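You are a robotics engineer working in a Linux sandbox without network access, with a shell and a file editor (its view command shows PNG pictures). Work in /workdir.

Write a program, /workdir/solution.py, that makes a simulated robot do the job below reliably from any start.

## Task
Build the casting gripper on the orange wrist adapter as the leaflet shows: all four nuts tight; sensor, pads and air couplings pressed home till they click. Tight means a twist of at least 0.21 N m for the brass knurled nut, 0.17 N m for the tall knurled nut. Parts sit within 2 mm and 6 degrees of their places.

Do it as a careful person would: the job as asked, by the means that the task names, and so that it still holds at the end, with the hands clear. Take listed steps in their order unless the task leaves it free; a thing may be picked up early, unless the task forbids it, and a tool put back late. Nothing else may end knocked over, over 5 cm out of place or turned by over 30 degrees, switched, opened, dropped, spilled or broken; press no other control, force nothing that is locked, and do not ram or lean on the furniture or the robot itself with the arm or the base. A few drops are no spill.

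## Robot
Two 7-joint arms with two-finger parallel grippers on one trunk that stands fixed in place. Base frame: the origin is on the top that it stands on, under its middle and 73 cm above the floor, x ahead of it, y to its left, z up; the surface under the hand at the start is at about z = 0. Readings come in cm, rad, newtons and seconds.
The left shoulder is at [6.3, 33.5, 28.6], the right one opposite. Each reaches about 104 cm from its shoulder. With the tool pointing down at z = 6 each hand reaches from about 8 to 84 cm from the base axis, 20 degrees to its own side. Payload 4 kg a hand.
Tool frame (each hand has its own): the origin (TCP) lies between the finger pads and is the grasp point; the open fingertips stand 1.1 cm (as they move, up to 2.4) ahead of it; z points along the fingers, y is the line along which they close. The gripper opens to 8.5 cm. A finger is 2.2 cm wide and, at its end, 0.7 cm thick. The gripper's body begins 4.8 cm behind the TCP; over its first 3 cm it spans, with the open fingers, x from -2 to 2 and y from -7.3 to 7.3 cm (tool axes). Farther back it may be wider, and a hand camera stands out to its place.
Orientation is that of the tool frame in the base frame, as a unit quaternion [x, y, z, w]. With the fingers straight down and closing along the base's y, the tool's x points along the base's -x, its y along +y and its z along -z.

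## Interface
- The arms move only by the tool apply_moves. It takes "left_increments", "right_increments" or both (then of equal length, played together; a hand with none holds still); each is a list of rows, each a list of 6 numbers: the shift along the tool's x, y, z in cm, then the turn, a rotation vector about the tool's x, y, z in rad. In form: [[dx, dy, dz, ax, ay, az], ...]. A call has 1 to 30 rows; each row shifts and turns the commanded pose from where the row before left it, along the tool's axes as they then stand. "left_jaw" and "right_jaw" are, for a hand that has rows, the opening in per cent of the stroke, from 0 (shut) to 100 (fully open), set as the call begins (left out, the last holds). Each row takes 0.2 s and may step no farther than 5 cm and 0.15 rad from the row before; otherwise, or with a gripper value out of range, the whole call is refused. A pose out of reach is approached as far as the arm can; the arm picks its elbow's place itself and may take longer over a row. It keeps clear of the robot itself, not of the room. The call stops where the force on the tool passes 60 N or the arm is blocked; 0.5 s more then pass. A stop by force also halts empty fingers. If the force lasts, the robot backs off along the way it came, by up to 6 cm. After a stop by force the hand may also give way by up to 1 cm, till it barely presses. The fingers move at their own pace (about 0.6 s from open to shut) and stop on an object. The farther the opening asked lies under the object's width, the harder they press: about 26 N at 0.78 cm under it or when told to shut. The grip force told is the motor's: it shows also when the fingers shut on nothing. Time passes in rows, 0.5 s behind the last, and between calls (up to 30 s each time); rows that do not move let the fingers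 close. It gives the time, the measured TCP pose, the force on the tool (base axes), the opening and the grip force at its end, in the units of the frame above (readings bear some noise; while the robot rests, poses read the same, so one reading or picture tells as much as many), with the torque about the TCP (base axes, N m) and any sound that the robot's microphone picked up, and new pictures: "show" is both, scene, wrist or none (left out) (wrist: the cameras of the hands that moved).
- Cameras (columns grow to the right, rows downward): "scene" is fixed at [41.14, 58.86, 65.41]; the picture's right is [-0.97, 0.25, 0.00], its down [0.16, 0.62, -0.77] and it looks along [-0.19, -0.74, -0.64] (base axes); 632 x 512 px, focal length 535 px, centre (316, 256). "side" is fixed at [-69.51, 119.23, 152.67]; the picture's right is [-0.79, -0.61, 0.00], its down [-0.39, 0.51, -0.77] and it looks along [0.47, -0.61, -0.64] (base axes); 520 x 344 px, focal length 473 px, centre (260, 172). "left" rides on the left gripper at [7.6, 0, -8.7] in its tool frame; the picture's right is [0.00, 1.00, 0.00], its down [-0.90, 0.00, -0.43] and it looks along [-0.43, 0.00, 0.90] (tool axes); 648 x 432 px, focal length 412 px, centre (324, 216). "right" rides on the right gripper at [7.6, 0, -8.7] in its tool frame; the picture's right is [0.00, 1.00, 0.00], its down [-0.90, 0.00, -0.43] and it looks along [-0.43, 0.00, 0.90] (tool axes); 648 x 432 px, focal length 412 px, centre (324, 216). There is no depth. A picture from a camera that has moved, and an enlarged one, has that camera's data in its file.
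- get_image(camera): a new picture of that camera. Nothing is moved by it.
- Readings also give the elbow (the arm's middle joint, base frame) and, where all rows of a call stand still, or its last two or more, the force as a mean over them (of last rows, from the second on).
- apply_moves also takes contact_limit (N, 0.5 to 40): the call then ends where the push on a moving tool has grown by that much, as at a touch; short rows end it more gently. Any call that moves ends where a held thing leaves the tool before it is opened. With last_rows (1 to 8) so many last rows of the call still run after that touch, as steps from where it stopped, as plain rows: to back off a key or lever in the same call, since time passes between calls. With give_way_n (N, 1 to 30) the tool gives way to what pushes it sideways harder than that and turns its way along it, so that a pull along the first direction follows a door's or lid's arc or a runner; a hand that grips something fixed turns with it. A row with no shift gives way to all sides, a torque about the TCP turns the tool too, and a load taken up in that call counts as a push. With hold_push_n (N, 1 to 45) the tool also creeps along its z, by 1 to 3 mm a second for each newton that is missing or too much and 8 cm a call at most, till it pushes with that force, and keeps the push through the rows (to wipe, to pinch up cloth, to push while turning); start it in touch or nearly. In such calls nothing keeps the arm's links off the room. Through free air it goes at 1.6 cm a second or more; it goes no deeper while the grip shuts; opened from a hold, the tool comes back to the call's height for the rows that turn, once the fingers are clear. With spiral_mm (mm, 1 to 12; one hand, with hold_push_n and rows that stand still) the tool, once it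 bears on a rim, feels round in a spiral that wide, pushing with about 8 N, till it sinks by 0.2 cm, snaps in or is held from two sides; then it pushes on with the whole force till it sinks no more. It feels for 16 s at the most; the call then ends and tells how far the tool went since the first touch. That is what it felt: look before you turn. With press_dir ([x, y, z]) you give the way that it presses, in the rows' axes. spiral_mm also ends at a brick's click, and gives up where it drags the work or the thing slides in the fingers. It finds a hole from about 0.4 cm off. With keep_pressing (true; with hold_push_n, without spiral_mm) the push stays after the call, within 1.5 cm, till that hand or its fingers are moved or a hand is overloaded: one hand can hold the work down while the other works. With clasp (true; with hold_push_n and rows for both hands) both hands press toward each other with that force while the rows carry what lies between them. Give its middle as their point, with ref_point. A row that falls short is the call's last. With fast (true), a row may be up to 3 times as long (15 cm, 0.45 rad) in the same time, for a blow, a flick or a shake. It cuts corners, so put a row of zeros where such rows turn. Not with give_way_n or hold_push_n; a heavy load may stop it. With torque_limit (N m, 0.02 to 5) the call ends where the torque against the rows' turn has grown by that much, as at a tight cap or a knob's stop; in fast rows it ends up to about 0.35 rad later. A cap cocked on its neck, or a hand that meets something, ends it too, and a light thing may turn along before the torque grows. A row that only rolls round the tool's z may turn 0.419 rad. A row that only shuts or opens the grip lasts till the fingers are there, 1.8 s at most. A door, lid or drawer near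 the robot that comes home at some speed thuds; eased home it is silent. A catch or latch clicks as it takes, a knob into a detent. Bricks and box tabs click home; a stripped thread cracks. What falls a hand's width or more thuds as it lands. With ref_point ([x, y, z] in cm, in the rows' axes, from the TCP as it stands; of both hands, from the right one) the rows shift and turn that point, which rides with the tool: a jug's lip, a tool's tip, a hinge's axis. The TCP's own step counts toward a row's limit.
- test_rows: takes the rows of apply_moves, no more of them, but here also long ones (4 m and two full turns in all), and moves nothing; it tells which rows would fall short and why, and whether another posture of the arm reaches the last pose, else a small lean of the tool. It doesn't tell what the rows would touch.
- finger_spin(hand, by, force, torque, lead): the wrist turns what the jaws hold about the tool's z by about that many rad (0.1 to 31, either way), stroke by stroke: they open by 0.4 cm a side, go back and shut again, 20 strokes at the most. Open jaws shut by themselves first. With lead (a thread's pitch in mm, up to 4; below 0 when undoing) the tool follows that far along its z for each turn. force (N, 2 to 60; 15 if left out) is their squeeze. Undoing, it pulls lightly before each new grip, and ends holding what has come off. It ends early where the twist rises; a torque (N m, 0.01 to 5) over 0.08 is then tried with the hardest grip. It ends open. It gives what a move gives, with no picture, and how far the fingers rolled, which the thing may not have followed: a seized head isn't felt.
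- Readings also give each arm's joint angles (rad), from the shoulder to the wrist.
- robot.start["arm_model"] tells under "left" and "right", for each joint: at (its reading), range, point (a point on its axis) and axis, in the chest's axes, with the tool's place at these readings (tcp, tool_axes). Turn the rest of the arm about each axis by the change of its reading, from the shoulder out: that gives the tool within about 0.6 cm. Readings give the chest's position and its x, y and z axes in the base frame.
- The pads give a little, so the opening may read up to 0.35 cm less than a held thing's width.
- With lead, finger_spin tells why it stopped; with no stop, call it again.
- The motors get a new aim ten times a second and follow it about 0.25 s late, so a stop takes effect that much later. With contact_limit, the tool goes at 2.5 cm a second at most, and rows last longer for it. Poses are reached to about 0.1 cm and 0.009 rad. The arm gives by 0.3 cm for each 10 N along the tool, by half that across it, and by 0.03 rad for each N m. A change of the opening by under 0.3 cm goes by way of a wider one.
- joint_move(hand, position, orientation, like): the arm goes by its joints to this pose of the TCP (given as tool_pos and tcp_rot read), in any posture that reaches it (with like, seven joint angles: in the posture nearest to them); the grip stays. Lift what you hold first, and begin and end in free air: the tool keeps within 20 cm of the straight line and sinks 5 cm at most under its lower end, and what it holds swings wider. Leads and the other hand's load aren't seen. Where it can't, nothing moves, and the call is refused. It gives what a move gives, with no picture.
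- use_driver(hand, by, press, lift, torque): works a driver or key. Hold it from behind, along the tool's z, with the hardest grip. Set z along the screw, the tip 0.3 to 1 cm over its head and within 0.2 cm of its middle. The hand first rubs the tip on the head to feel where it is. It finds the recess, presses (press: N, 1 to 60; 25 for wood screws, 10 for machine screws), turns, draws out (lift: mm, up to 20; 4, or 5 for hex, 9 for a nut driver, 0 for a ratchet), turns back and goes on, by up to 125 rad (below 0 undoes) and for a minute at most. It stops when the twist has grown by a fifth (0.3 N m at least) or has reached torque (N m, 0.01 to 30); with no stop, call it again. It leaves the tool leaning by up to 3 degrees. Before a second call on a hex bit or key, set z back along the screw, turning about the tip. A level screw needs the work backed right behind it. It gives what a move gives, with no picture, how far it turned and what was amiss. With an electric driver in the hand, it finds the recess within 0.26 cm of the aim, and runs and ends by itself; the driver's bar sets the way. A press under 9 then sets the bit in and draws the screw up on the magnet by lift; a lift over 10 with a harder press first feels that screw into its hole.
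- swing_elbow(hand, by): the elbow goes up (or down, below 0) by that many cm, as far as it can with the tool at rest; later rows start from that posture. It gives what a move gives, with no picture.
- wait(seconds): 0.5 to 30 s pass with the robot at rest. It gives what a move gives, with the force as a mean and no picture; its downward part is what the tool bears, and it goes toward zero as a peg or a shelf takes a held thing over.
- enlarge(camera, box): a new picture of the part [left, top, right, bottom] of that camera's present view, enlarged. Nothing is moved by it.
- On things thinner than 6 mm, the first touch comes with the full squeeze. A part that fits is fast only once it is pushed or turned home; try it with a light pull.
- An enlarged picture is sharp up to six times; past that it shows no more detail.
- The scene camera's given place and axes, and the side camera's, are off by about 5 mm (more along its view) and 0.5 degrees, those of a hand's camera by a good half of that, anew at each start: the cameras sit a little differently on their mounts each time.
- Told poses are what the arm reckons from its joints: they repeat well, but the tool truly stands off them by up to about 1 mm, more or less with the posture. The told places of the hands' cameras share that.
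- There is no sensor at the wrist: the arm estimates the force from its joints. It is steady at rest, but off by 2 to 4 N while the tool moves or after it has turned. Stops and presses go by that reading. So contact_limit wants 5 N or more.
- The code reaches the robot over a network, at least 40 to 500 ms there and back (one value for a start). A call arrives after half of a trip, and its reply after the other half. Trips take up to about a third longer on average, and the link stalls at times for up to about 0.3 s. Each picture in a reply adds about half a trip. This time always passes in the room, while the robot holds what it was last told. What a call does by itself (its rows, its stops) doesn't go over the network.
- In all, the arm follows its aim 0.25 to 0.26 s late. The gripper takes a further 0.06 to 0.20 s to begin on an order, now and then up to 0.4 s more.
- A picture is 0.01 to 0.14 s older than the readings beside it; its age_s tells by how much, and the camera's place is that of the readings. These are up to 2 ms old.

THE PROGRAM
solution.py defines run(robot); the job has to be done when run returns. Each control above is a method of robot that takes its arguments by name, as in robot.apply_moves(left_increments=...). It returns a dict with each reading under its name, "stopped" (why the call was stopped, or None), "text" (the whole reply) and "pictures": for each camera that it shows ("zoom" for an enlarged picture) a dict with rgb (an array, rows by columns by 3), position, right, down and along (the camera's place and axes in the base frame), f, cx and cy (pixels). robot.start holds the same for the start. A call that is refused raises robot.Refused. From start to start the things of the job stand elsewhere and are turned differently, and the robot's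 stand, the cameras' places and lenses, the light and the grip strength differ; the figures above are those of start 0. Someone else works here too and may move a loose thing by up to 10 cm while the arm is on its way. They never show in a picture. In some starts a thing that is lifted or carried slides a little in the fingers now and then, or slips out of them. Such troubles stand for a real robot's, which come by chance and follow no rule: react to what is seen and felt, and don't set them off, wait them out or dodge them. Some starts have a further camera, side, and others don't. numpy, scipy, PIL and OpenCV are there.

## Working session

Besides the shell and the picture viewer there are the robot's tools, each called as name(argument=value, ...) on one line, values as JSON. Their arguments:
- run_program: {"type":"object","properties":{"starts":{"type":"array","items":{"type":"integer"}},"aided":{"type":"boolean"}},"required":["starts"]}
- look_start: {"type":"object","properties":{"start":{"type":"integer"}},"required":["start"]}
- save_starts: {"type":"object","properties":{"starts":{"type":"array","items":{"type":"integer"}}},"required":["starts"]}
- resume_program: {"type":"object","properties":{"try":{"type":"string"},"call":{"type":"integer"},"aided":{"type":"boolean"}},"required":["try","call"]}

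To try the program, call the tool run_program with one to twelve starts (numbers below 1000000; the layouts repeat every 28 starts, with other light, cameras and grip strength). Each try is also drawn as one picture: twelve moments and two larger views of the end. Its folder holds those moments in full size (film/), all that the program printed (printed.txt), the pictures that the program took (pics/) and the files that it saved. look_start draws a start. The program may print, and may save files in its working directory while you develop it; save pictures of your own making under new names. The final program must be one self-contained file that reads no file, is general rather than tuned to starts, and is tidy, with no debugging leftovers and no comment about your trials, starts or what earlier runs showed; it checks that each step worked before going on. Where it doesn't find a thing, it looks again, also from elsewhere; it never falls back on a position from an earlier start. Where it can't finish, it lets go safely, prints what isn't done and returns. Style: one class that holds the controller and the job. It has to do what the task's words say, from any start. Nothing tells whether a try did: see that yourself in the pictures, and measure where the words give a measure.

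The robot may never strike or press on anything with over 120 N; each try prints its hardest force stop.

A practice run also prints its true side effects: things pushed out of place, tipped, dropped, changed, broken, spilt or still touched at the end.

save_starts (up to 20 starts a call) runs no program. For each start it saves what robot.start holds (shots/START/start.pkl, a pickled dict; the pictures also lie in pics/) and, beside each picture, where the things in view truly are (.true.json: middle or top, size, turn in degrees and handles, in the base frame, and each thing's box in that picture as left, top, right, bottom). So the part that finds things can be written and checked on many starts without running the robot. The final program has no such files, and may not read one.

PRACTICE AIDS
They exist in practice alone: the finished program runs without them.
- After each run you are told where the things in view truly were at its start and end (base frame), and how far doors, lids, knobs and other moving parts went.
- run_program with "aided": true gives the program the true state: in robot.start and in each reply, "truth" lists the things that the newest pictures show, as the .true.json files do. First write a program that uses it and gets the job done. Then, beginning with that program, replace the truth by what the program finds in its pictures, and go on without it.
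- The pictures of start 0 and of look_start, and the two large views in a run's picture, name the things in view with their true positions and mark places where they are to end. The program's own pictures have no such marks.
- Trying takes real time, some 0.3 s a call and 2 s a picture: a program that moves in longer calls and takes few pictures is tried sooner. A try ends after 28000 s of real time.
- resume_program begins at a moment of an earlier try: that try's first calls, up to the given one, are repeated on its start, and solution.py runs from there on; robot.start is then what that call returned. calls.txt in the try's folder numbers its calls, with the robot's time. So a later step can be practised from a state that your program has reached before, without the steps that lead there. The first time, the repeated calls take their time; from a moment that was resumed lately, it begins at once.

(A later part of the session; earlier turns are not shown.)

```bash
cd /workdir/dev; cat p3_vision.py p4_space.py p5_find.py
```

```text
# ---------------------------------------------------------------- pictures

OPPONENT = np.array([[0.333, 0.333, 0.333], [0.7, -0.7, 0.0], [0.4, 0.4, -0.8]], np.float32)


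def true_camera(told, error):
    return shifted(told @ error.mount, error.offset) if error else told


def edge_layer(rgb, scale):
    """A picture with fewer pixels: its tones, its edges (strength and doubled direction), and how faint an edge may be."""
    rgb = cv2.resize(rgb.astype(np.float32), None, fx=1 / scale, fy=1 / scale, interpolation=cv2.INTER_AREA)
    tones = np.log(cv2.GaussianBlur(rgb, (0, 0), 0.8) + 25) @ OPPONENT.T
    gx, gy = (cv2.Sobel(tones, cv2.CV_32F, *order, scale=1 / 8) for order in ((1, 0), (0, 1)))
    edges = cv2.GaussianBlur(np.dstack([(gx * gx - gy * gy).sum(axis=2), 2 * (gx * gy).sum(axis=2)]), (0, 0), 0.6)
    power = np.linalg.norm(edges, axis=2)
    return Record(scale=scale, tones=tones, edges=edges, power=power, faint=max(0.009, 2.5 * float(np.sqrt(np.median(power)))))


def layer_for(view, pixels):
    """The coarsest layer whose pixels span no more than so many of the view's."""
    return view.layers[int(np.clip(np.log2(pixels), 0, len(view.layers) - 1))]


def make_view(picture, hand=None, error=None):
    told = pose(picture["position"], np.column_stack([picture[k] for k in ("right", "down", "along")]))
    told[:3, :3] = turn(turn_vector(told[:3, :3]))
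    view = Record(rgb=picture["rgb"], told=told, camera=true_camera(told, error), hand=hand, screens=[], f=picture["f"],
                  doubt=0.0, centre=np.array([picture["cx"], picture["cy"]]) - 0.5, size=np.array(picture["rgb"].shape[1::-1]))
    view.layers = [edge_layer(view.rgb, scale) for scale in (1, 2, 4)]
    view.tones = view.layers[0].tones
    return view


def project(view, points):
    seen = local(view.camera, points)
    depth = np.maximum(seen[..., 2], 0.5)
    return seen[..., :2] / depth[..., None] * view.f + view.centre, depth


def in_picture(view, pixels, border=2):
    return np.all((pixels > border) & (pixels < view.size - 1 - border), axis=-1)


def sight(view, pixels):
    pixels = np.asarray(pixels, float)
    rays = np.concatenate([(pixels - view.centre) / view.f, np.ones(pixels.shape[:-1] + (1,))], axis=-1)
    return unit(rays @ view.camera[:3, :3].T)


def on_level(view, pixels, z):
    """Where the lines of sight through pixels meet the level z."""
    rays, eye = sight(view, pixels), view.camera[:3, 3]
    return eye + rays * ((z - eye[2]) / np.minimum(rays[..., 2:], -1e-3))


def sample(image, pixels):
    grid = pixels.astype(np.float32).reshape(len(pixels), -1, 2)
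    values = cv2.remap(image, grid, None, cv2.INTER_LINEAR)
    return values.reshape(pixels.shape[:-1] + image.shape[2:])


def drawn_edges(view, shape, frame, screens=()):
    """The shape's edges as the view shows them: points, pixels, normals in the picture, lengths in cm, depths."""
    points, ways, lengths = shown_edges(shape, frame, view.camera[:3, 3], [*view.screens, *screens])
    pixels, depth = project(view, points)
    run = (project(view, points + 0.01 * ways)[0] - pixels) * (100 * depth / view.f)[:, None]
    keep = in_picture(view, pixels) & (np.linalg.norm(run, axis=1) > 0.15)
    return Record(points=points[keep], pixels=pixels[keep], normals=unit(run[keep])[:, ::-1] * [1, -1],
                  lengths=(lengths * np.minimum(np.linalg.norm(run, axis=1), 1))[keep], depth=depth[keep])


def doubled(normals):
    return np.stack([normals[..., 0] ** 2 - normals[..., 1] ** 2, 2 * normals[..., 0] * normals[..., 1]], axis=-1)


def nearest_edges(view, drawn, reach):
    """For each drawn point, how many pixels off the best edge within reach lies, and how clear it is (0 to 1)."""
    span = max(2.0, reach * view.f / np.median(drawn.depth))
    layer = layer_for(view, span / 2.5)
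    span /= layer.scale
    steps = np.arange(-int(span) - 1, int(span) + 2)
    probes = (drawn.pixels[:, None] + 0.5) / layer.scale - 0.5 + steps[:, None] * drawn.normals[:, None]
    along = 1.5 * drawn.normals[:, None, ::-1] * [1, -1]
    field = sum(sample(layer.edges, probes + k * along) for k in (-1, 0, 1)) / 3
    power = np.sqrt(np.maximum(np.sum(field * doubled(drawn.normals)[:, None], axis=2), 0))
    before, peak, after = power[:, :-2], power[:, 1:-1], power[:, 2:]
    clear = peak ** 2 / (peak ** 2 + layer.faint ** 2) * ((peak >= before) & (peak > after))
    best = np.argmax(clear * peak ** 0.3 * np.exp(-(steps[1:-1] / span) ** 2), axis=1)
    before, peak, after, clear = (a[np.arange(len(best)), best] for a in (before, peak, after, clear))
    between = np.clip((after - before) / np.maximum(2 * (2 * peak - before - after), 1e-9), -0.5, 0.5)
    return (steps[1:-1][best] + between) * layer.scale, np.maximum(1.25 * clear - 0.25, 0)


def edge_terms(view, shape, frame, reach, screens=()):
    """How far (cm) the picture's edges lie from the shape's, along which directions, and how much each counts."""
    drawn, reach = drawn_edges(view, shape, frame, screens), max(reach, view.doubt)
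    if len(drawn.points) < 4:
        return None
    offsets, clear = nearest_edges(view, drawn, reach)
    slant = np.sum(drawn.normals * (drawn.pixels - view.centre), axis=1) / view.f
    drawn.across = np.column_stack([drawn.normals, -slant]) @ view.camera[:3, :3].T
    drawn.miss = offsets * drawn.depth / view.f
    drawn.scale = np.maximum(reach / 2, 0.8 * drawn.depth / view.f)
    drawn.match = clear / (1 + (drawn.miss / drawn.scale) ** 2) ** 2
    drawn.weight = drawn.match * drawn.lengths / drawn.scale ** 2
    return drawn


def moved(frame, change, about):
    return pose(about + change[:3], turn(change[3:])) @ shifted(frame, -about)


def best_motion(items, views, reaches, slack, screens=(), axes=np.eye(3)):
    """The motion that lays the items' edges on those in the views; slack is how far it may shift and turn, along axes."""
    basis = np.kron(np.eye(2), axes)
    hold = basis @ np.diag(1 / np.square(slack)) @ basis.T
    total, motion = np.zeros(6), np.eye(4)
    for reach in reaches:
        now = [thing(item.shape, motion @ item.frame) for item in items]
        middle, normal, pull = middle_of(now[0]), hold.copy(), -hold @ total
        for view, item in itertools.product(views, now):
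            terms = edge_terms(view, item.shape, item.frame, reach, [*screens, *(t for t in now if t is not item)])
            if terms:
                rates = np.hstack([terms.across, np.cross(terms.points - middle, terms.across)])
                normal += rates.T @ (rates * terms.weight[:, None])
                pull += rates.T @ (terms.miss * terms.weight)
        change = np.linalg.solve(normal, pull)
        motion, total = moved(motion, change, middle), total + change
    return motion


def fit(shape, frame, views, reaches, slack, screens=(), axes=np.eye(3)):
    return best_motion([thing(shape, frame)], views, reaches, slack, screens, axes) @ frame


def agreement(shape, frame, views, reach=0.06, screens=()):
    """The length of the shape's edges that the views bear out, and the length that they should show."""
    terms = list(filter(None, (edge_terms(view, shape, frame, reach, screens) for view in views)))
    return sum(t.match @ t.lengths for t in terms), sum(t.lengths.sum() for t in terms) + 1e-6


def calibrate(shape, frame, views, errors, reaches):
    """Fits a level shape together with each hand's errors: its camera's mount, and the offset of its told places."""
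    hold = np.diag(1 / np.square([5, 5, 0.2] + ([0.25] * 3 + [0.007] * 3 + [0.1] * 3) * len(HANDS)))
    for reach in reaches:
        state = np.concatenate([np.zeros(3)] + [np.r_[errors[h].mount[:3, 3], turn_vector(errors[h].mount[:3, :3]),
                                                      errors[h].offset] for h in HANDS])
        normal, pull = hold.copy(), -hold @ state
        for view in views:
            terms = edge_terms(view, shape, frame, reach)
            if terms:
                rates, first = np.zeros((len(terms.miss), len(state))), 3 + 9 * HANDS.index(view.hand)
                rates[:, :3] = np.column_stack([terms.across[:, :2], np.cross(terms.points - frame[:3, 3], terms.across)[:, 2]])
                across = terms.across @ view.camera[:3, :3]
                rates[:, first:first + 9] = -np.hstack([across, np.cross(local(view.camera, terms.points), across), terms.across])
                normal += rates.T @ (rates * terms.weight[:, None])
                pull += rates.T @ (terms.miss * terms.weight)
        change = np.linalg.solve(normal, pull)
        frame = moved(frame, np.array([*change[:2], 0, 0, 0, change[2]]), frame[:3, 3])
        for hand, step in zip(HANDS, change[3:].reshape(-1, 9)):
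            errors[hand].mount = errors[hand].mount @ pose(step[:3], turn(step[3:6]))
            errors[hand].offset = errors[hand].offset + step[6:]
        for view in views:
            view.camera = true_camera(view.told, errors[view.hand])
    return frame


# ---------------------------------------------------------------- free space

CAMERA = pose((7.63, 0, -8.68), axes_from((-0.43, 0, 0.903), EY))
WIDE_OPEN = 8.5
FAR = 6.0
SELF_GAP = 1.5


def fingertip(opening):
    """How far the fingertips stand ahead of the TCP."""
    return np.sqrt(5.7 ** 2 - (opening / 2 - 0.6) ** 2) - 3.3


def balls(start, end, radius, count):
    """A row of balls: (x, y, z, radius) for each."""
    return np.column_stack([np.linspace(start, end, count), np.full(count, radius)])


@functools.lru_cache(maxsize=None)
def hand_balls(opening):
    """Balls that fill the hand, in the tool frame; all but the fingers' have a margin added."""
    y, z = opening / 2, fingertip(opening)
    knuckle = np.array([0, 6.1 - 0.05 * (4.25 - y) ** 2, -8.3 + 0.42 * (4.25 - y)])
    finger = np.vstack([*(balls((x, y + 0.35, z - 0.35), (x, y + 0.35, z - 3.4), 0.36, 6) for x in (-0.76, 0, 0.76)),
                        balls((0, y + 0.8, z - 1.35), (0, y + 0.8, z - 3.3), 0.78, 4),
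                        *(balls((x, y + 2.1, z - 4.6), knuckle + x * EX, 1.1, 4) for x in (-0.5, 0.5)),
                        *(balls((x, y + 0.7, z - 4.6), (x, 1.4, -8), 1.0, 4) for x in (-1.1, 1.1))])
    return np.vstack([finger, finger * [1, -1, 1, 1], balls((0, -1.6, -7.3), (0, 1.6, -7.3), 2.7, 3),
                      balls((0, 0, -11.5), (0, 0, -27), 5.0, 5), balls((8.1, -0.6, -9.5), (8.1, 0.6, -9.5), 2.6, 2),
                      balls((-4.3, 0, -9.2), (-4.3, 0, -11.2), 2.7, 2), balls((6.3, -3.2, -15.7), (6.3, 3.2, -15.7), 2.9, 3)])


@functools.lru_cache(maxsize=None)
def finger_screen(opening):
    """The fingers as they block the hand camera's view, in the tool frame."""
    y, z = opening / 2, fingertip(opening)
    return make_shape(*(block((-x, x), sorted((side * (y + near), side * (y + far))), (z - back, z - front), "hand")
                        for side in (1, -1) for x, near, far, back, front in
                        ((1.2, -0.05, 0.8, 4, -0.1), (1.0, 0.5, 1.75, 4, 0.5), (2.1, -0.4, 4.2, 9, 3.4))), spacing=4)


def placed(frames, group):
    """The balls of a group for each of the frames that carry it."""
    frames = np.asarray(frames)
    centres = group[..., :3] @ frames[:, :3, :3].transpose(0, 2, 1) + frames[:, None, :3, 3]
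    return np.dstack([centres, np.broadcast_to(group[..., 3], centres.shape[:2])])


def hands_at(tools, openings):
    return placed(tools, np.array([hand_balls(round(max(o, 0), 1)) for o in np.broadcast_to(openings, len(tools))]))


def part_balls(shape):
    points = shape.points[::len(shape.points) // 70 + 1]
    return np.column_stack([points, np.zeros(len(points))])


def link_balls(arm, joints):
    """Balls along the upper arm and the forearm, six each, for rows of joint angles."""
    shoulder, elbow, wrist = forward(arm, joints)[1][:, 1::2].transpose(1, 0, 2)
    centres = np.concatenate([np.linspace(shoulder, elbow, 7)[1:], np.linspace(elbow, wrist, 7)[1:]]).transpose(1, 0, 2)
    radii = [5.5, 5.5, 5.5, 5.5, 6.0, 6.8, 6.0, 5.0, 5.0, 5.0, 5.3, 5.8]
    return np.dstack([centres, np.broadcast_to(radii, centres.shape[:2])])


def column_balls(arm):
    """The part of an arm that stays where it is."""
    return np.vstack([balls(arm.shoulder * [1, 1, 0], arm.shoulder - 9 * EZ, 5.2, 7), [[*arm.shoulder, 7.0]]])


MAST = np.vstack([balls((0, 0, 1), (0, 0, 5), 5.2, 3), balls((0, 0, 10), (-12, 0, 70), 2.4, 25),
                  *(balls((-10, y, 9.4), (6, y, 9.4), 1.9, 9) for y in (-1.4, 1.4))])


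def gap_to_balls(groups, others):
    """For each group of balls, how far it stays from the others."""
    distances = cdist(groups[..., :3].reshape(-1, 3), others[:, :3]) - others[:, 3]
    return (distances.min(axis=1).reshape(groups.shape[:2]) - groups[..., 3]).min(axis=1)


def gap_to_things(groups, things):
    """For each group of balls, how far it stays from the things; FAR at the most."""
    centres, radii = groups[..., :3].reshape(-1, 3), groups[..., 3].ravel()
    gaps = np.full(len(centres), FAR)
    low, high = (centres - radii[:, None]).min(axis=0) - FAR, (centres + radii[:, None]).max(axis=0) + FAR
    for thing in things:
        middle = carry(thing.frame, thing.shape.middle)
        if np.linalg.norm(middle - np.clip(middle, low, high)) > thing.shape.radius:
            continue
        points = local(thing.frame, centres)
        near = np.flatnonzero(np.maximum(thing.shape.low - points, points - thing.shape.high).max(axis=1) - radii < gaps)
        for solid in thing.shape.solids:
            gaps[near] = np.minimum(gaps[near], solid_distance(solid, points[near]) - radii[near])
    return gaps.reshape(groups.shape[:2]).min(axis=1)


def viewpoint(target, azimuth, elevation, distance):
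    """The tool pose whose camera sees the target clear of the fingers, looking toward azimuth and down by elevation."""
    along = heading(azimuth) * np.cos(elevation) - EZ * np.sin(elevation)
    eye = pose(target - distance * along, axes_from(along, heading(azimuth + np.pi / 2)) @ turn(-0.175 * EX))
    return eye @ inverse(CAMERA)


def raised(frame, level):
    return shifted(frame, max(0.0, level - frame[2, 3]) * EZ)


# ---------------------------------------------------------------- finding things

HUES = {"red": (10, 42), "orange": (42, 66), "brass": (66, 105), "blue": (-140, -90)}


def colour_mask(view, colour, least=0.3):
    tones = view.tones - np.median(view.tones[::4, ::4], axis=(0, 1))
    hue = np.degrees(np.arctan2(tones[..., 2], tones[..., 1]))
    return (hue > HUES[colour][0]) & (hue < HUES[colour][1]) & (np.hypot(tones[..., 1], tones[..., 2]) > least)


def orange_place(views):
    """The place on the table that most looks like the orange plate, or None."""
    grid = np.dstack(np.meshgrid(np.arange(10.0, 55), np.arange(-100.0, 100), [1.0], indexing="ij"))
    votes = sum(sample(colour_mask(view, "orange").astype(np.float32), project(view, grid)[0]) for view in views)
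    votes = cv2.blur(np.minimum(votes, 2) ** 2, (17, 17))
    return grid.reshape(-1, 3)[votes.argmax()] if votes.max() > 0.1 else None


def blob_pixels(view, colour, least_area):
    _, _, stats, centres = cv2.connectedComponentsWithStats(colour_mask(view, colour).astype(np.uint8))
    return centres[1:][stats[1:, cv2.CC_STAT_AREA] >= least_area]


def find_adapter(view):
    """The adapter's pose, from its red and blue ports and its edges, or None."""
    best = (0.3, None)
    reds, blues = (on_level(view, blob_pixels(view, colour, 40), BAR) for colour in ("red", "blue"))
    for red, blue in itertools.product(reds, blues):
        if abs(np.linalg.norm(blue - red) - 2 * PORT[1]) < 0.8:
            frame = pose((red + blue) / 2, axes_from(EZ, np.cross(blue - red, EZ))) @ pose((-PORT[0], 0, -BAR))
            frame = fit(ADAPTER, frame, [view], (0.8, 0.6, 0.4, 0.3, 0.2, 0.15), (1, 1, 0.5, 1e-3, 1e-3, 0.2))
            best = max(best, (np.divide(*agreement(ADAPTER, frame, [view], 0.2)), frame), key=lambda pair: pair[0])
    return best[1]


STATIONS = (-42, -28, -14, 0, 14, 28, 42)
CELL = 0.25
PLAN = np.dstack(np.meshgrid(np.arange(-34, 26, CELL), np.arange(-56, 56, CELL), [0.0], indexing="ij"))


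def is_floor(solid):
    return solid.colour == "board" or solid is ADAPTER.solids[0]


def unexplained(view, things):
    """A mask of what the view shows beside the robot and the things; boards and plate hide only their edges."""
    mask = np.ones(view.rgb.shape[:2], np.uint8)
    for item in [*view.screens, *things]:
        for solid in item.shape.solids:
            pixels, depth = project(view, np.maximum(carry(item.frame, solid.rim), [-np.inf, -np.inf, 0]))
            pixels = pixels[depth > 1.5].round().astype(np.int32)
            if len(pixels) > 2 and not is_floor(solid):
                cv2.fillConvexPoly(mask, cv2.convexHull(pixels), 0)
            elif len(pixels) > 2:
                drawn = drawn_edges(view, item.shape, item.frame)
                run = drawn.normals[:, ::-1] * [1, -1] * (0.6 * drawn.lengths * view.f / drawn.depth)[:, None]
                cv2.polylines(mask, list(np.stack([drawn.pixels - run, drawn.pixels + run], 1).round().astype(np.int32)), False, 0)
    pixels, depth = project(view, view.robot[:, :3])
    for pixel, radius in zip(pixels[depth > 8], (view.robot[:, 3] * view.f * np.linalg.norm(view.robot[:, :3] - view.camera[:3, 3], axis=1) / depth ** 2)[depth > 8]):
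        cv2.circle(mask, pixel.round().astype(int).tolist(), int(radius), 0, -1)
    grow = int(2 + 0.15 * view.f / view.camera[2, 3])
    return cv2.erode(mask, cv2.getStructuringElement(cv2.MORPH_ELLIPSE, (2 * grow + 1,) * 2)).astype(np.float32)


def from_above(views, masks, images, points, blur):
    """What the images show at the points of a plan, averaged over the views where the masks allow."""
    pixels = [project(view, points)[0] for view in views]
    total = sum(sample(image * mask, p) for image, mask, p in zip(images, masks, pixels))
    count = sum(sample(mask, p) for mask, p in zip(masks, pixels))
    return cv2.GaussianBlur(total, (0, 0), blur / CELL) / (cv2.GaussianBlur(count, (0, 0), blur / CELL) + 0.3)


def best_rectangle(plan, points, allowed, size, yaws):
    """The pose of the rectangle that stands out most from what lies around it in a plan."""
    reach = np.arange(-int(np.hypot(*size) / 2 / CELL) - 8, int(np.hypot(*size) / 2 / CELL) + 9) * CELL
    around, best = np.dstack(np.meshgrid(reach, reach, [0.0], indexing="ij")), (0, None)
    for yaw in yaws:
        gap = (np.abs(around @ turn(yaw * EZ))[..., :2] - np.divide(size, 2)).max(axis=2)
        kernel = -np.sign(gap) * (np.abs(gap) < 1.5)
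        scores = cv2.filter2D(plan, -1, (kernel / (kernel > 0).sum()).astype(np.float32)) * allowed
        best = max(best, (scores.max(), pose(points.reshape(-1, 3)[scores.argmax()] * [1, 1, 0], turn(yaw * EZ))), key=lambda pair: pair[0])
    return best[1]


def paleness(view):
    tone = view.tones[..., 0]
    return np.clip(tone - np.percentile(tone[::4, ::4], 45), 0, 0.4)


def business(view):
    layer = view.layers[0]
    return layer.power / (layer.power + 6 * layer.faint ** 2)


LEVEL = (1, 1, 1e-3, 1e-4, 1e-4, 0.2)


def find_furniture(views, adapter):
    """The two parts boards and the leaflet."""
    masks, images = [unexplained(view, [adapter]) for view in views], [paleness(view) for view in views]
    ground = carry(adapter.frame, PLAN)
    plan = from_above(views, masks, images, ground + 1.5 * EZ, 0.3)
    boards = []
    for side in (-1, 1):
        frame = best_rectangle(plan, ground, (PLAN[..., 0] < 6) & (np.abs(PLAN[..., 1] - 27 * side) < 13), (24, 15), np.arange(0, np.pi, 0.07))
        boards.append(thing(BOARD, fit(BOARD, frame, views, (0.9, 0.6, 0.4, 0.25, 0.15), LEVEL, [adapter]), "board"))
    plan = from_above(views, masks, images, ground, 0.3)
    frame = best_rectangle(plan, ground, (PLAN[..., 0] > 11) & (np.abs(PLAN[..., 1]) < 28), (5, 42), np.arange(-0.4, 0.4, 0.03))
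    frame = fit(LEAFLET_FACE, frame @ pose((-2.5, 0, 0), LEAFLET_LEAN), views, (0.9, 0.6, 0.4, 0.25, 0.15), LEVEL, [adapter])
    return boards + [thing(LEAFLET, frame, "leaflet")]


def ground_level(points, things):
    """The height of the table, board or plate under each point."""
    level = np.zeros(np.shape(points)[:-1])
    for item in things:
        for solid in filter(is_floor, item.shape.solids):
            inside = solid_gap(solid, local(item.frame, points) * [1, 1, 0] + 0.5 * EZ) < 0
            level = np.where(inside, solid.high[2], level)
    return level


def peaks(plan, points, least):
    tops = (plan >= cv2.dilate(plan, np.ones((13, 13)))) & (plan > least)
    order = np.argsort(-plan[tops])
    return list(zip(plan[tops][order], points[tops][order]))


def plan_of(views, things, adapter, images, blur):
    """A plan of what the images show just above the ground, beside the things; and the plan's points."""
    ground = carry(adapter.frame, PLAN)
    points = ground + (ground_level(ground, things) + 1.3)[..., None] * EZ
    plan = from_above(views, [unexplained(view, things) for view in views], images, points, blur)
    return plan * (ground[..., 0] > -2), points


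def blue_spot(views, things, adapter):
    """The middle of the longest blue thing that isn't among the things, or None."""
    images = [colour_mask(view, "blue", 0.2).astype(np.float32) for view in views]
    frame = best_rectangle(*plan_of(views, things, adapter, images, 0.4), True, (5, 26), np.arange(0, np.pi, 0.07))
    return None if frame is None else frame[:3, 3] + 3 * EZ


def busy_spots(views, things, adapter):
    """Places where the views show something that the things don't account for, the clearest first."""
    return peaks(*plan_of(views, things, adapter, [business(view) for view in views], 1.0), 0.12)
```

```bash
cd /workdir/dev; cat p5b_identify.py p5c_grasp.py
```

```text
SURE = 3.5
TILTS = {"ring": (0, 30, 90), "brass nut": (0, 25, 53, 90, 180), "sensor": (0, 25, 87, 180), "tall nut": (0, 25, 80, 180),
         "pad": (0, 30, 90, 128, 180), "blue coupling": (0, 25, 87, 180), "red coupling": (0, 25, 87, 180)}
LEANS = {"finger": [(0, 0), (0, -10), (0, 10), (0, -22), (0, 22), (20, 0), (-20, 0), (90, 0), (-90, 0), (0, -90), (0, -70), (0, -115), (180, 38)],
         "body": [(0, 0), (2, 0), (90, 0), (-90, 0), (160, 0), (-160, 0)]}
COLOURS = {"ring": "brass", "brass nut": "brass", "sensor": "yellow", "tall nut": "black", "pad": "white", "finger": "metal",
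           "body": "blue", "blue coupling": "blue", "red coupling": "red"}


def attitudes(kind):
    """The ways that a part can stand, lie or lean, as axes."""
    leans = LEANS.get(kind) or [(0, tilt) for tilt in TILTS[kind]]
    for roll, pitch in np.radians(leans):
        count = 24 if kind == "finger" else 48 if kind == "body" else 1 + int(23 * np.sin(pitch))
        for yaw in np.arange(count) * 2 * np.pi / count:
            yield turn(yaw * EZ) @ turn(pitch * EY) @ turn(roll * EX)


def has_colour(view, colour):
    if colour in ("brass", "yellow", "red", "blue"):
        return colour_mask(view, "brass" if colour == "yellow" else colour, 0.22)
    tones = view.tones - np.median(view.tones[::4, ::4], axis=(0, 1))
    grey = np.hypot(tones[..., 1], tones[..., 2]) < 0.22
    dark = view.tones[..., 0] < np.log(25 + 48)
    return grey & (dark if colour == "black" else ~dark if colour == "white" else True)


def colour_share(view, part, things):
    """How much of the part's main colour shows where it should."""
    mask = np.zeros(view.rgb.shape[:2], np.uint8)
    for solid in sorted(part.shape.solids, key=lambda s: s.colour != COLOURS[part.kind]):
        hull = cv2.convexHull(project(view, carry(part.frame, solid.rim))[0].round().astype(np.int32))
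        cv2.fillConvexPoly(mask, hull, int(solid.colour == COLOURS[part.kind]))
    pixels = np.argwhere(mask)[:, ::-1]
    pixels = pixels[::len(pixels) // 150 + 1]
    if not len(pixels):
        return 0.5
    points = on_level(view, pixels, carry(part.frame, part.shape.middle)[2])
    shown = ~np.any([hidden(t.shape, local(t.frame, points), local(t.frame, view.camera[:3, 3])) for t in view.screens + things], axis=0)
    return (has_colour(view, COLOURS[part.kind])[pixels[shown, 1], pixels[shown, 0]].sum() + 2) / (shown.sum() + 4)


WAYS = doubled(np.array([heading(a)[:2] for a in np.arange(8) * np.pi / 8]))


def ridge_windows(layer, free, reach):
    """For each direction and pixel, how clearly edges of that direction show within reach around the pixel."""
    maps, free = [], cv2.resize(free, layer.power.shape[::-1])
    for way in WAYS:
        power = np.sqrt(layer.power) * np.maximum(unit(layer.edges) @ way, 0)
        ridge = np.maximum(power - 1.15 * cv2.GaussianBlur(power, (0, 0), 1.6), 0) ** 2
        clear = cv2.blur(cv2.dilate(ridge / (ridge + 0.5 * layer.faint ** 2), np.ones((3, 3))), (3, 3))
        maps.append(np.pad(clear * free + 0.25 * (1 - free), reach, constant_values=0.22))
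    return np.lib.stride_tricks.sliding_window_view(np.array(maps, np.float32), (2 * reach + 1,) * 2, axis=(1, 2))


def may_sink(kind):
    """How deep a part can stand in a hole of a board."""
    return 1.0 if kind == "sensor" or "coupling" in kind else 0.0


def resting(view, pixel, kind, axes, things):
    """A part in this attitude, with its middle seen at the pixel, at each height where something could bear it."""
    shape = SHAPES[kind]
    points, last = (shape.points - shape.middle) @ axes.T, -np.inf
    for level in (0, PLATE, BOARD.high[2]):
        middle = on_level(view, pixel, level - points[:, 2].min())
        heights = middle[2] + points[:, 2] - ground_level(middle + points * [0.8, 0.8, 1], things)
        if -0.7 < heights.min() < 0.9 and middle[2] - heights.min() > last + 0.4:
            last = middle[2] - heights.min()
            for sunk in {0, may_sink(kind) * (level == BOARD.high[2] and axes[2, 2] > 0.99999)}:
                yield thing(shape, pose(on_level(view, pixel, last - sunk) - axes @ shape.middle, axes), kind)


def guesses(view, spot, kinds, things, radius):
    """For each kind whose colour shows near the spot, a few poses in which its edges meet those of the view."""
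    (pixel, depth), free = project(view, spot), unexplained(view, things)
    layer = layer_for(view, view.f / depth / 9)
    reach = int(radius * view.f / depth / layer.scale)
    windows = ridge_windows(layer, free, reach)[..., ::2, ::2]
    near = free * (np.linalg.norm(np.dstack(np.indices(free.shape)[::-1]) - pixel, axis=2) < reach * layer.scale)
    for kind in kinds:
        if np.sum(near * has_colour(view, COLOURS[kind])) * (depth / view.f) ** 2 < 0.25:
            continue
        shape, found = SHAPES[kind], []
        for axes in attitudes(kind):
            drawn = drawn_edges(view, shape, pose(spot - axes @ shape.middle, axes))
            some = slice(None, None, len(drawn.points) // 90 + 1)
            x, y = (drawn.pixels[some] / layer.scale).astype(int).T
            way = np.argmax(doubled(drawn.normals[some]) @ WAYS.T, axis=1)
            scores = np.tensordot(drawn.lengths[some], windows[way, y, x] - 0.25, 1) * some.step
            shift = np.array(np.unravel_index(scores.argmax(), scores.shape))[::-1] * 2 - reach
            found.append((scores.max(), pixel + shift * layer.scale, axes))
        found.sort(key=lambda guess: -guess[0])
        for _, at, axes in found[:4] + [guess for guess in found if guess[2][2, 2] > 0.99999][:1]:
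            yield from (part for part in resting(view, at, kind, axes, things) if colour_share(view, part, []) > 0.3)


def gap_below(part, things):
    points = carry(part.frame, part.shape.points)
    return np.min(points[:, 2] - ground_level(points, things))


def nearby(part, things, gap=4.0):
    return [t for t in things if gap_to_things(np.array([[[*middle_of(part), part.shape.radius]]]), [t])[0] < gap]


def is_level(part):
    return abs(part.frame[2, 2]) > 0.99999


def variants(part, things):
    """The part as it is, and set level on the ground if it leans a little, or free to lean if it is level."""
    yield part
    axes, middle = part.frame[:3, :3], middle_of(part)
    if is_level(part):
        yield thing(part.shape, moved(part.frame, np.array([0, 0, 0, 0.01, 0, 0]), middle), part.kind)
    elif abs(axes[2, 2]) > 0.87:
        axes = axes_from(np.sign(axes[2, 2]) * EZ, axes[:, 0])
        level = thing(part.shape, pose(middle - axes @ part.shape.middle, axes), part.kind)
        yield thing(part.shape, shifted(level.frame, -gap_below(level, things) * EZ), part.kind)


def judged(part, close, far, things):
    """The part fitted to close and far views, with a score for how well they bear it out; a level part stays level."""
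    screens, level = nearby(part, things), is_level(part)
    frame = fit(part.shape, part.frame, close + far, (0.5, 0.4, 0.3, 0.3, 0.2, 0.2, 0.12, 0.12),
                (0.6, 0.6, 0.001, 1e-5, 1e-5, 0.3) if level else (0.6, 0.6, 0.6, 0.3, 0.3, 0.3), screens)
    part = thing(part.shape, frame, part.kind)
    evidence = sum(np.dot(agreement(part.shape, frame, views, 0.12, screens), (1, -0.3)) / max(len(views), 1) for views in (close, far))
    gap, colour = gap_below(part, things), np.mean([colour_share(view, part, screens) for view in close])
    part.score = (evidence + level * (1 + 0.1 * abs(evidence)) - 20 * max(0, 0.7 - colour)
                  - 5 * max(0, gap - 0.3, -gap - 0.3 - may_sink(part.kind) * (tilt_of(part) < 0.2)))
    part.views = close
    return part


def alike(a, b):
    axis = angle(a.frame[:3, 2], b.frame[:3, 2])
    return (a.kind == b.kind and np.linalg.norm(middle_of(a) - middle_of(b)) < 0.7
            and (min(axis, np.pi - axis) if a.kind == "ring" else axis) < 0.45)


def showing(views, place, things, count):
    """The views that show a place best."""
    clear = [v for v in views if in_picture(v, project(v, place)[0], 15) and not any(
        hidden(t.shape, local(t.frame, place[None]), local(t.frame, v.camera[:3, 3]))[0] for t in v.screens + things)]
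    return sorted(clear, key=lambda v: project(v, place)[1] / v.f)[:count]


def ranked(parts, close, far, things):
    """The distinct ones among guessed parts, fitted and scored, the likeliest first."""
    parts = sorted((judged(part, close, far, things) for part in parts), key=lambda part: -part.score)
    return [part for k, part in enumerate(parts) if not any(alike(part, better) and is_level(part) == is_level(better) for better in parts[:k])][:5]


# ---------------------------------------------------------------- grasps

STANDOFF = 7.5
HOVER = 4.5
TOUCHING = 0.1


def symmetries(kind):
    """The turns about its upright axis that leave a part as it is."""
    count = {"finger": 1, "body": 2}.get(kind, 24)
    return np.array([pose(axes=turn(2 * np.pi * k / count * EZ)) for k in range(count)])


def tool_poses(point, closing, down, width, pitches, depths, offsets):
    """Poses of the tool on a part, pitched away from down; the fingertips reach past the point by the depths."""
    down = unit(down - closing * (down @ closing))
    tools = np.tile(np.eye(4), (len(pitches), 1, 1))
    tools[:, :3, :3] = np.column_stack([np.cross(closing, down), closing, down]) @ turn(np.outer(pitches, EY))
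    tools[:, :3, 3] = point + tools[:, :3, 0] * np.reshape(offsets, (-1, 1)) + tools[:, :3, 2] * np.reshape(depths - fingertip(width), (-1, 1))
    return tools


def make_grip(tool, width, play, cost, **more):
    return Record(tool=tool, width=width, opening=width + 2 * play, cost=cost + 10 * (0.7 - play), **more)


@functools.lru_cache(maxsize=None)
def fitting_grips(kind):
    """The grips, from above, with which a part can be fitted; those that differ only by its symmetry share a plain pose."""
    width, tip = KINDS[kind].width, KINDS[kind].tip
    if kind == "body":
        options = [((0, y, tip + 0.8), EX, pitch, 0.8, 2 * abs(y) + 30 * abs(pitch))
                   for y in (0, -2.5, 2.5, -5, 5) for pitch in (0, -0.25, 0.25, -0.5, 0.5)]
    elif kind == "finger":
        options = [((x, 0, z), side * EY, 0, 0, cost) for side in (1, -1) for x, z, cost in ((2.2, tip, 0), (1.6, 1.2, 8))]
    else:
        options = [((0, 0, tip + 1.1 * abs(pitch)), EY, pitch, 0, 100 * abs(pitch)) for pitch in (0, -0.12, 0.12)]
    plains = [(tool_poses(point, closing, -EZ, width, [pitch], depth, 0)[0], cost) for point, closing, pitch, depth, cost in options]
    return [make_grip(spin @ plain, width, play, cost, plain=plain)
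            for plain, cost in plains for spin in symmetries(kind) for play in (0.7, 0.4)]


def holds(part):
    """Where a part can be held: points on it, each with the line along which the fingers close, the width and a cost."""
    kind, shape = KINDS[part.kind], part.shape
    if part.kind == "body":
        return [((0, y, kind.waist), EX, kind.width, abs(y)) for y in (0, -3, 3, -6, 6)]
    if part.kind == "finger":
        return [((0.9, 0, 2.3), EY, 2.4, 0), ((1.1, 0, 1.1), EY, 2.4, 0), ((4.2, 0, 0.45), EY, 2.4, 4),
                ((0.9, 0, 2.5), EX, 1.8, 0), ((3.8, 0, 0.4), EZ, 0.8, 4), ((2.9, 0, 0.4), EX, 5.8, 8)]
    level = axes_from(EZ, part.frame[2, :3])[:, 1]
    bands = [(kind.waist, kind.width, 0), (kind.waist + 0.3 + 0.2 * (part.kind == "pad"), kind.width, 3)]
    bands += [(1.4, 1.48, 4)] * (part.kind == "tall nut")
    return ([(z * EZ, spin[:3, :3] @ level, width, cost) for z, width, cost in bands for spin in symmetries(part.kind)[:12]]
            + [(shape.middle, EZ, shape.high[2], 4)])


def rests(part, closing, upright):
    """The sides of a part that may point up when it is set down, each with its slant from a true rest."""
    if upright:
        ups, rocks = [EZ, -EZ][:1 + (part.kind == "ring")], KINDS[part.kind].rocks
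        return [(turn(slant * closing) @ up, abs(slant)) for up in ups for slant in {0, -rocks, rocks} if abs(up @ closing) < 0.1]
    across = np.cross(closing, EZ) if abs(closing[2]) < 0.1 else part.frame[2, :3] * [1, 1, 0]
    ups = {"finger": [EX, EY, -EY], "body": []}.get(part.kind, [unit(across), -unit(across)])
    return [(up, 0) for up in ups if abs(up @ closing) < 0.1]


def lowest(groups):
    return (groups[..., 2] - groups[..., 3]).min(axis=-1)


def moving_grips(part, upright, count, random):
    """Grips with which a part can be taken and set down on the table, upright or lying; rest is its pose there."""
    down, found = -part.frame[2, :3], []
    options = [(point, side * closing, width, cost, up, slant) for point, closing, width, cost in holds(part) for side in (1, -1)
               if abs(down @ closing) < 0.45 for up, slant in rests(part, closing, upright) if angle(up, -down) < 2.0]
    for point, closing, width, cost, up, slant in options:
        pitches, depths, offsets, plays = random.uniform([-1.15, 0.25, -0.8, 0.3], [1.15, 1, 0.8, 0.9], (count // len(options) + 1, 4)).T
        tools, plays = tool_poses(point, closing, down, width, pitches, depths, offsets), np.minimum(plays, 0.7).round(1)
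        leans = np.array([angle(tools[:, :3, 2], way) for way in (down, -up)])
        rest = pose(-np.min(part.shape.points @ up) * EZ, axes_from(up, closing).T)
        keep = np.flatnonzero(leans.max(axis=0) < 1.15)
        if not len(keep):
            continue
        gaps = np.minimum(*(lowest(hands_at(frame @ tools[keep], width)) for frame in (rest, part.frame)))
        keep, gaps = keep[gaps > TOUCHING], gaps[gaps > TOUCHING]
        if len(keep):
            fits = gap_to_things(hands_at(tools[keep], width), [thing(part.shape, pose())]) > -0.07
            costs = cost + 8 * abs(down @ closing) + 18 * slant + 6 * (leans ** 2).sum(axis=0) + 8 * (1 - depths) + 4 * np.abs(offsets)
            found += [make_grip(tools[i], width, plays[i], costs[i] + 12 * max(0.45 - gap, 0), rest=rest)
                      for i, gap in zip(keep[fits], gaps[fits])]
    return found


def standoff(tool):
    """The pose from which the hand goes in to grip."""
    return backed(tool, STANDOFF / max(-tool[2, 2], 0.6))


def strain(joints):
    """What a posture costs for fine work: a stretched arm is soft, and joints near their ends leave no room to correct."""
    elbow, roll = joints[..., 3], np.abs(joints[..., 6])
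    return 25 * np.maximum(1.0 - elbow, 0) + 40 * np.maximum(elbow - 2.4, 0) + 10 * np.maximum(roll - 2.6, 0)


def way_out(part, grip, things):
    """The tool's poses that take a gripped part out from among the things, or None."""
    tool, best = part.frame @ grip.tool, (-0.4, None)
    sideways = [0.35 * EZ + length * heading(a) for length in (2, 4.5, 7) for a in np.arange(8) * np.pi / 4]
    for first in [EZ, -4 * tool[:3, 2], *sideways]:
        way = [shifted(tool, first), shifted(tool, first + (STANDOFF - first[2]) * EZ)]
        tools = np.array([tool] + through([tool] + way, step=0.5))
        gaps = gap_to_things(placed(tools @ inverse(grip.tool), part_balls(part.shape)), things)
        wanted = np.minimum(gaps[0] - 0.05 + 0.25 * np.linalg.norm(tools[:, :3, 3] - tool[:3, 3], axis=1), 0.25)
        slack = min(np.min(gaps - wanted), 4 * gap_to_things(hands_at(tools, grip.width), things).min())
        if slack >= 0:
            return way
        best = max(best, (slack, way), key=lambda pair: pair[0])
    return best[1]
```

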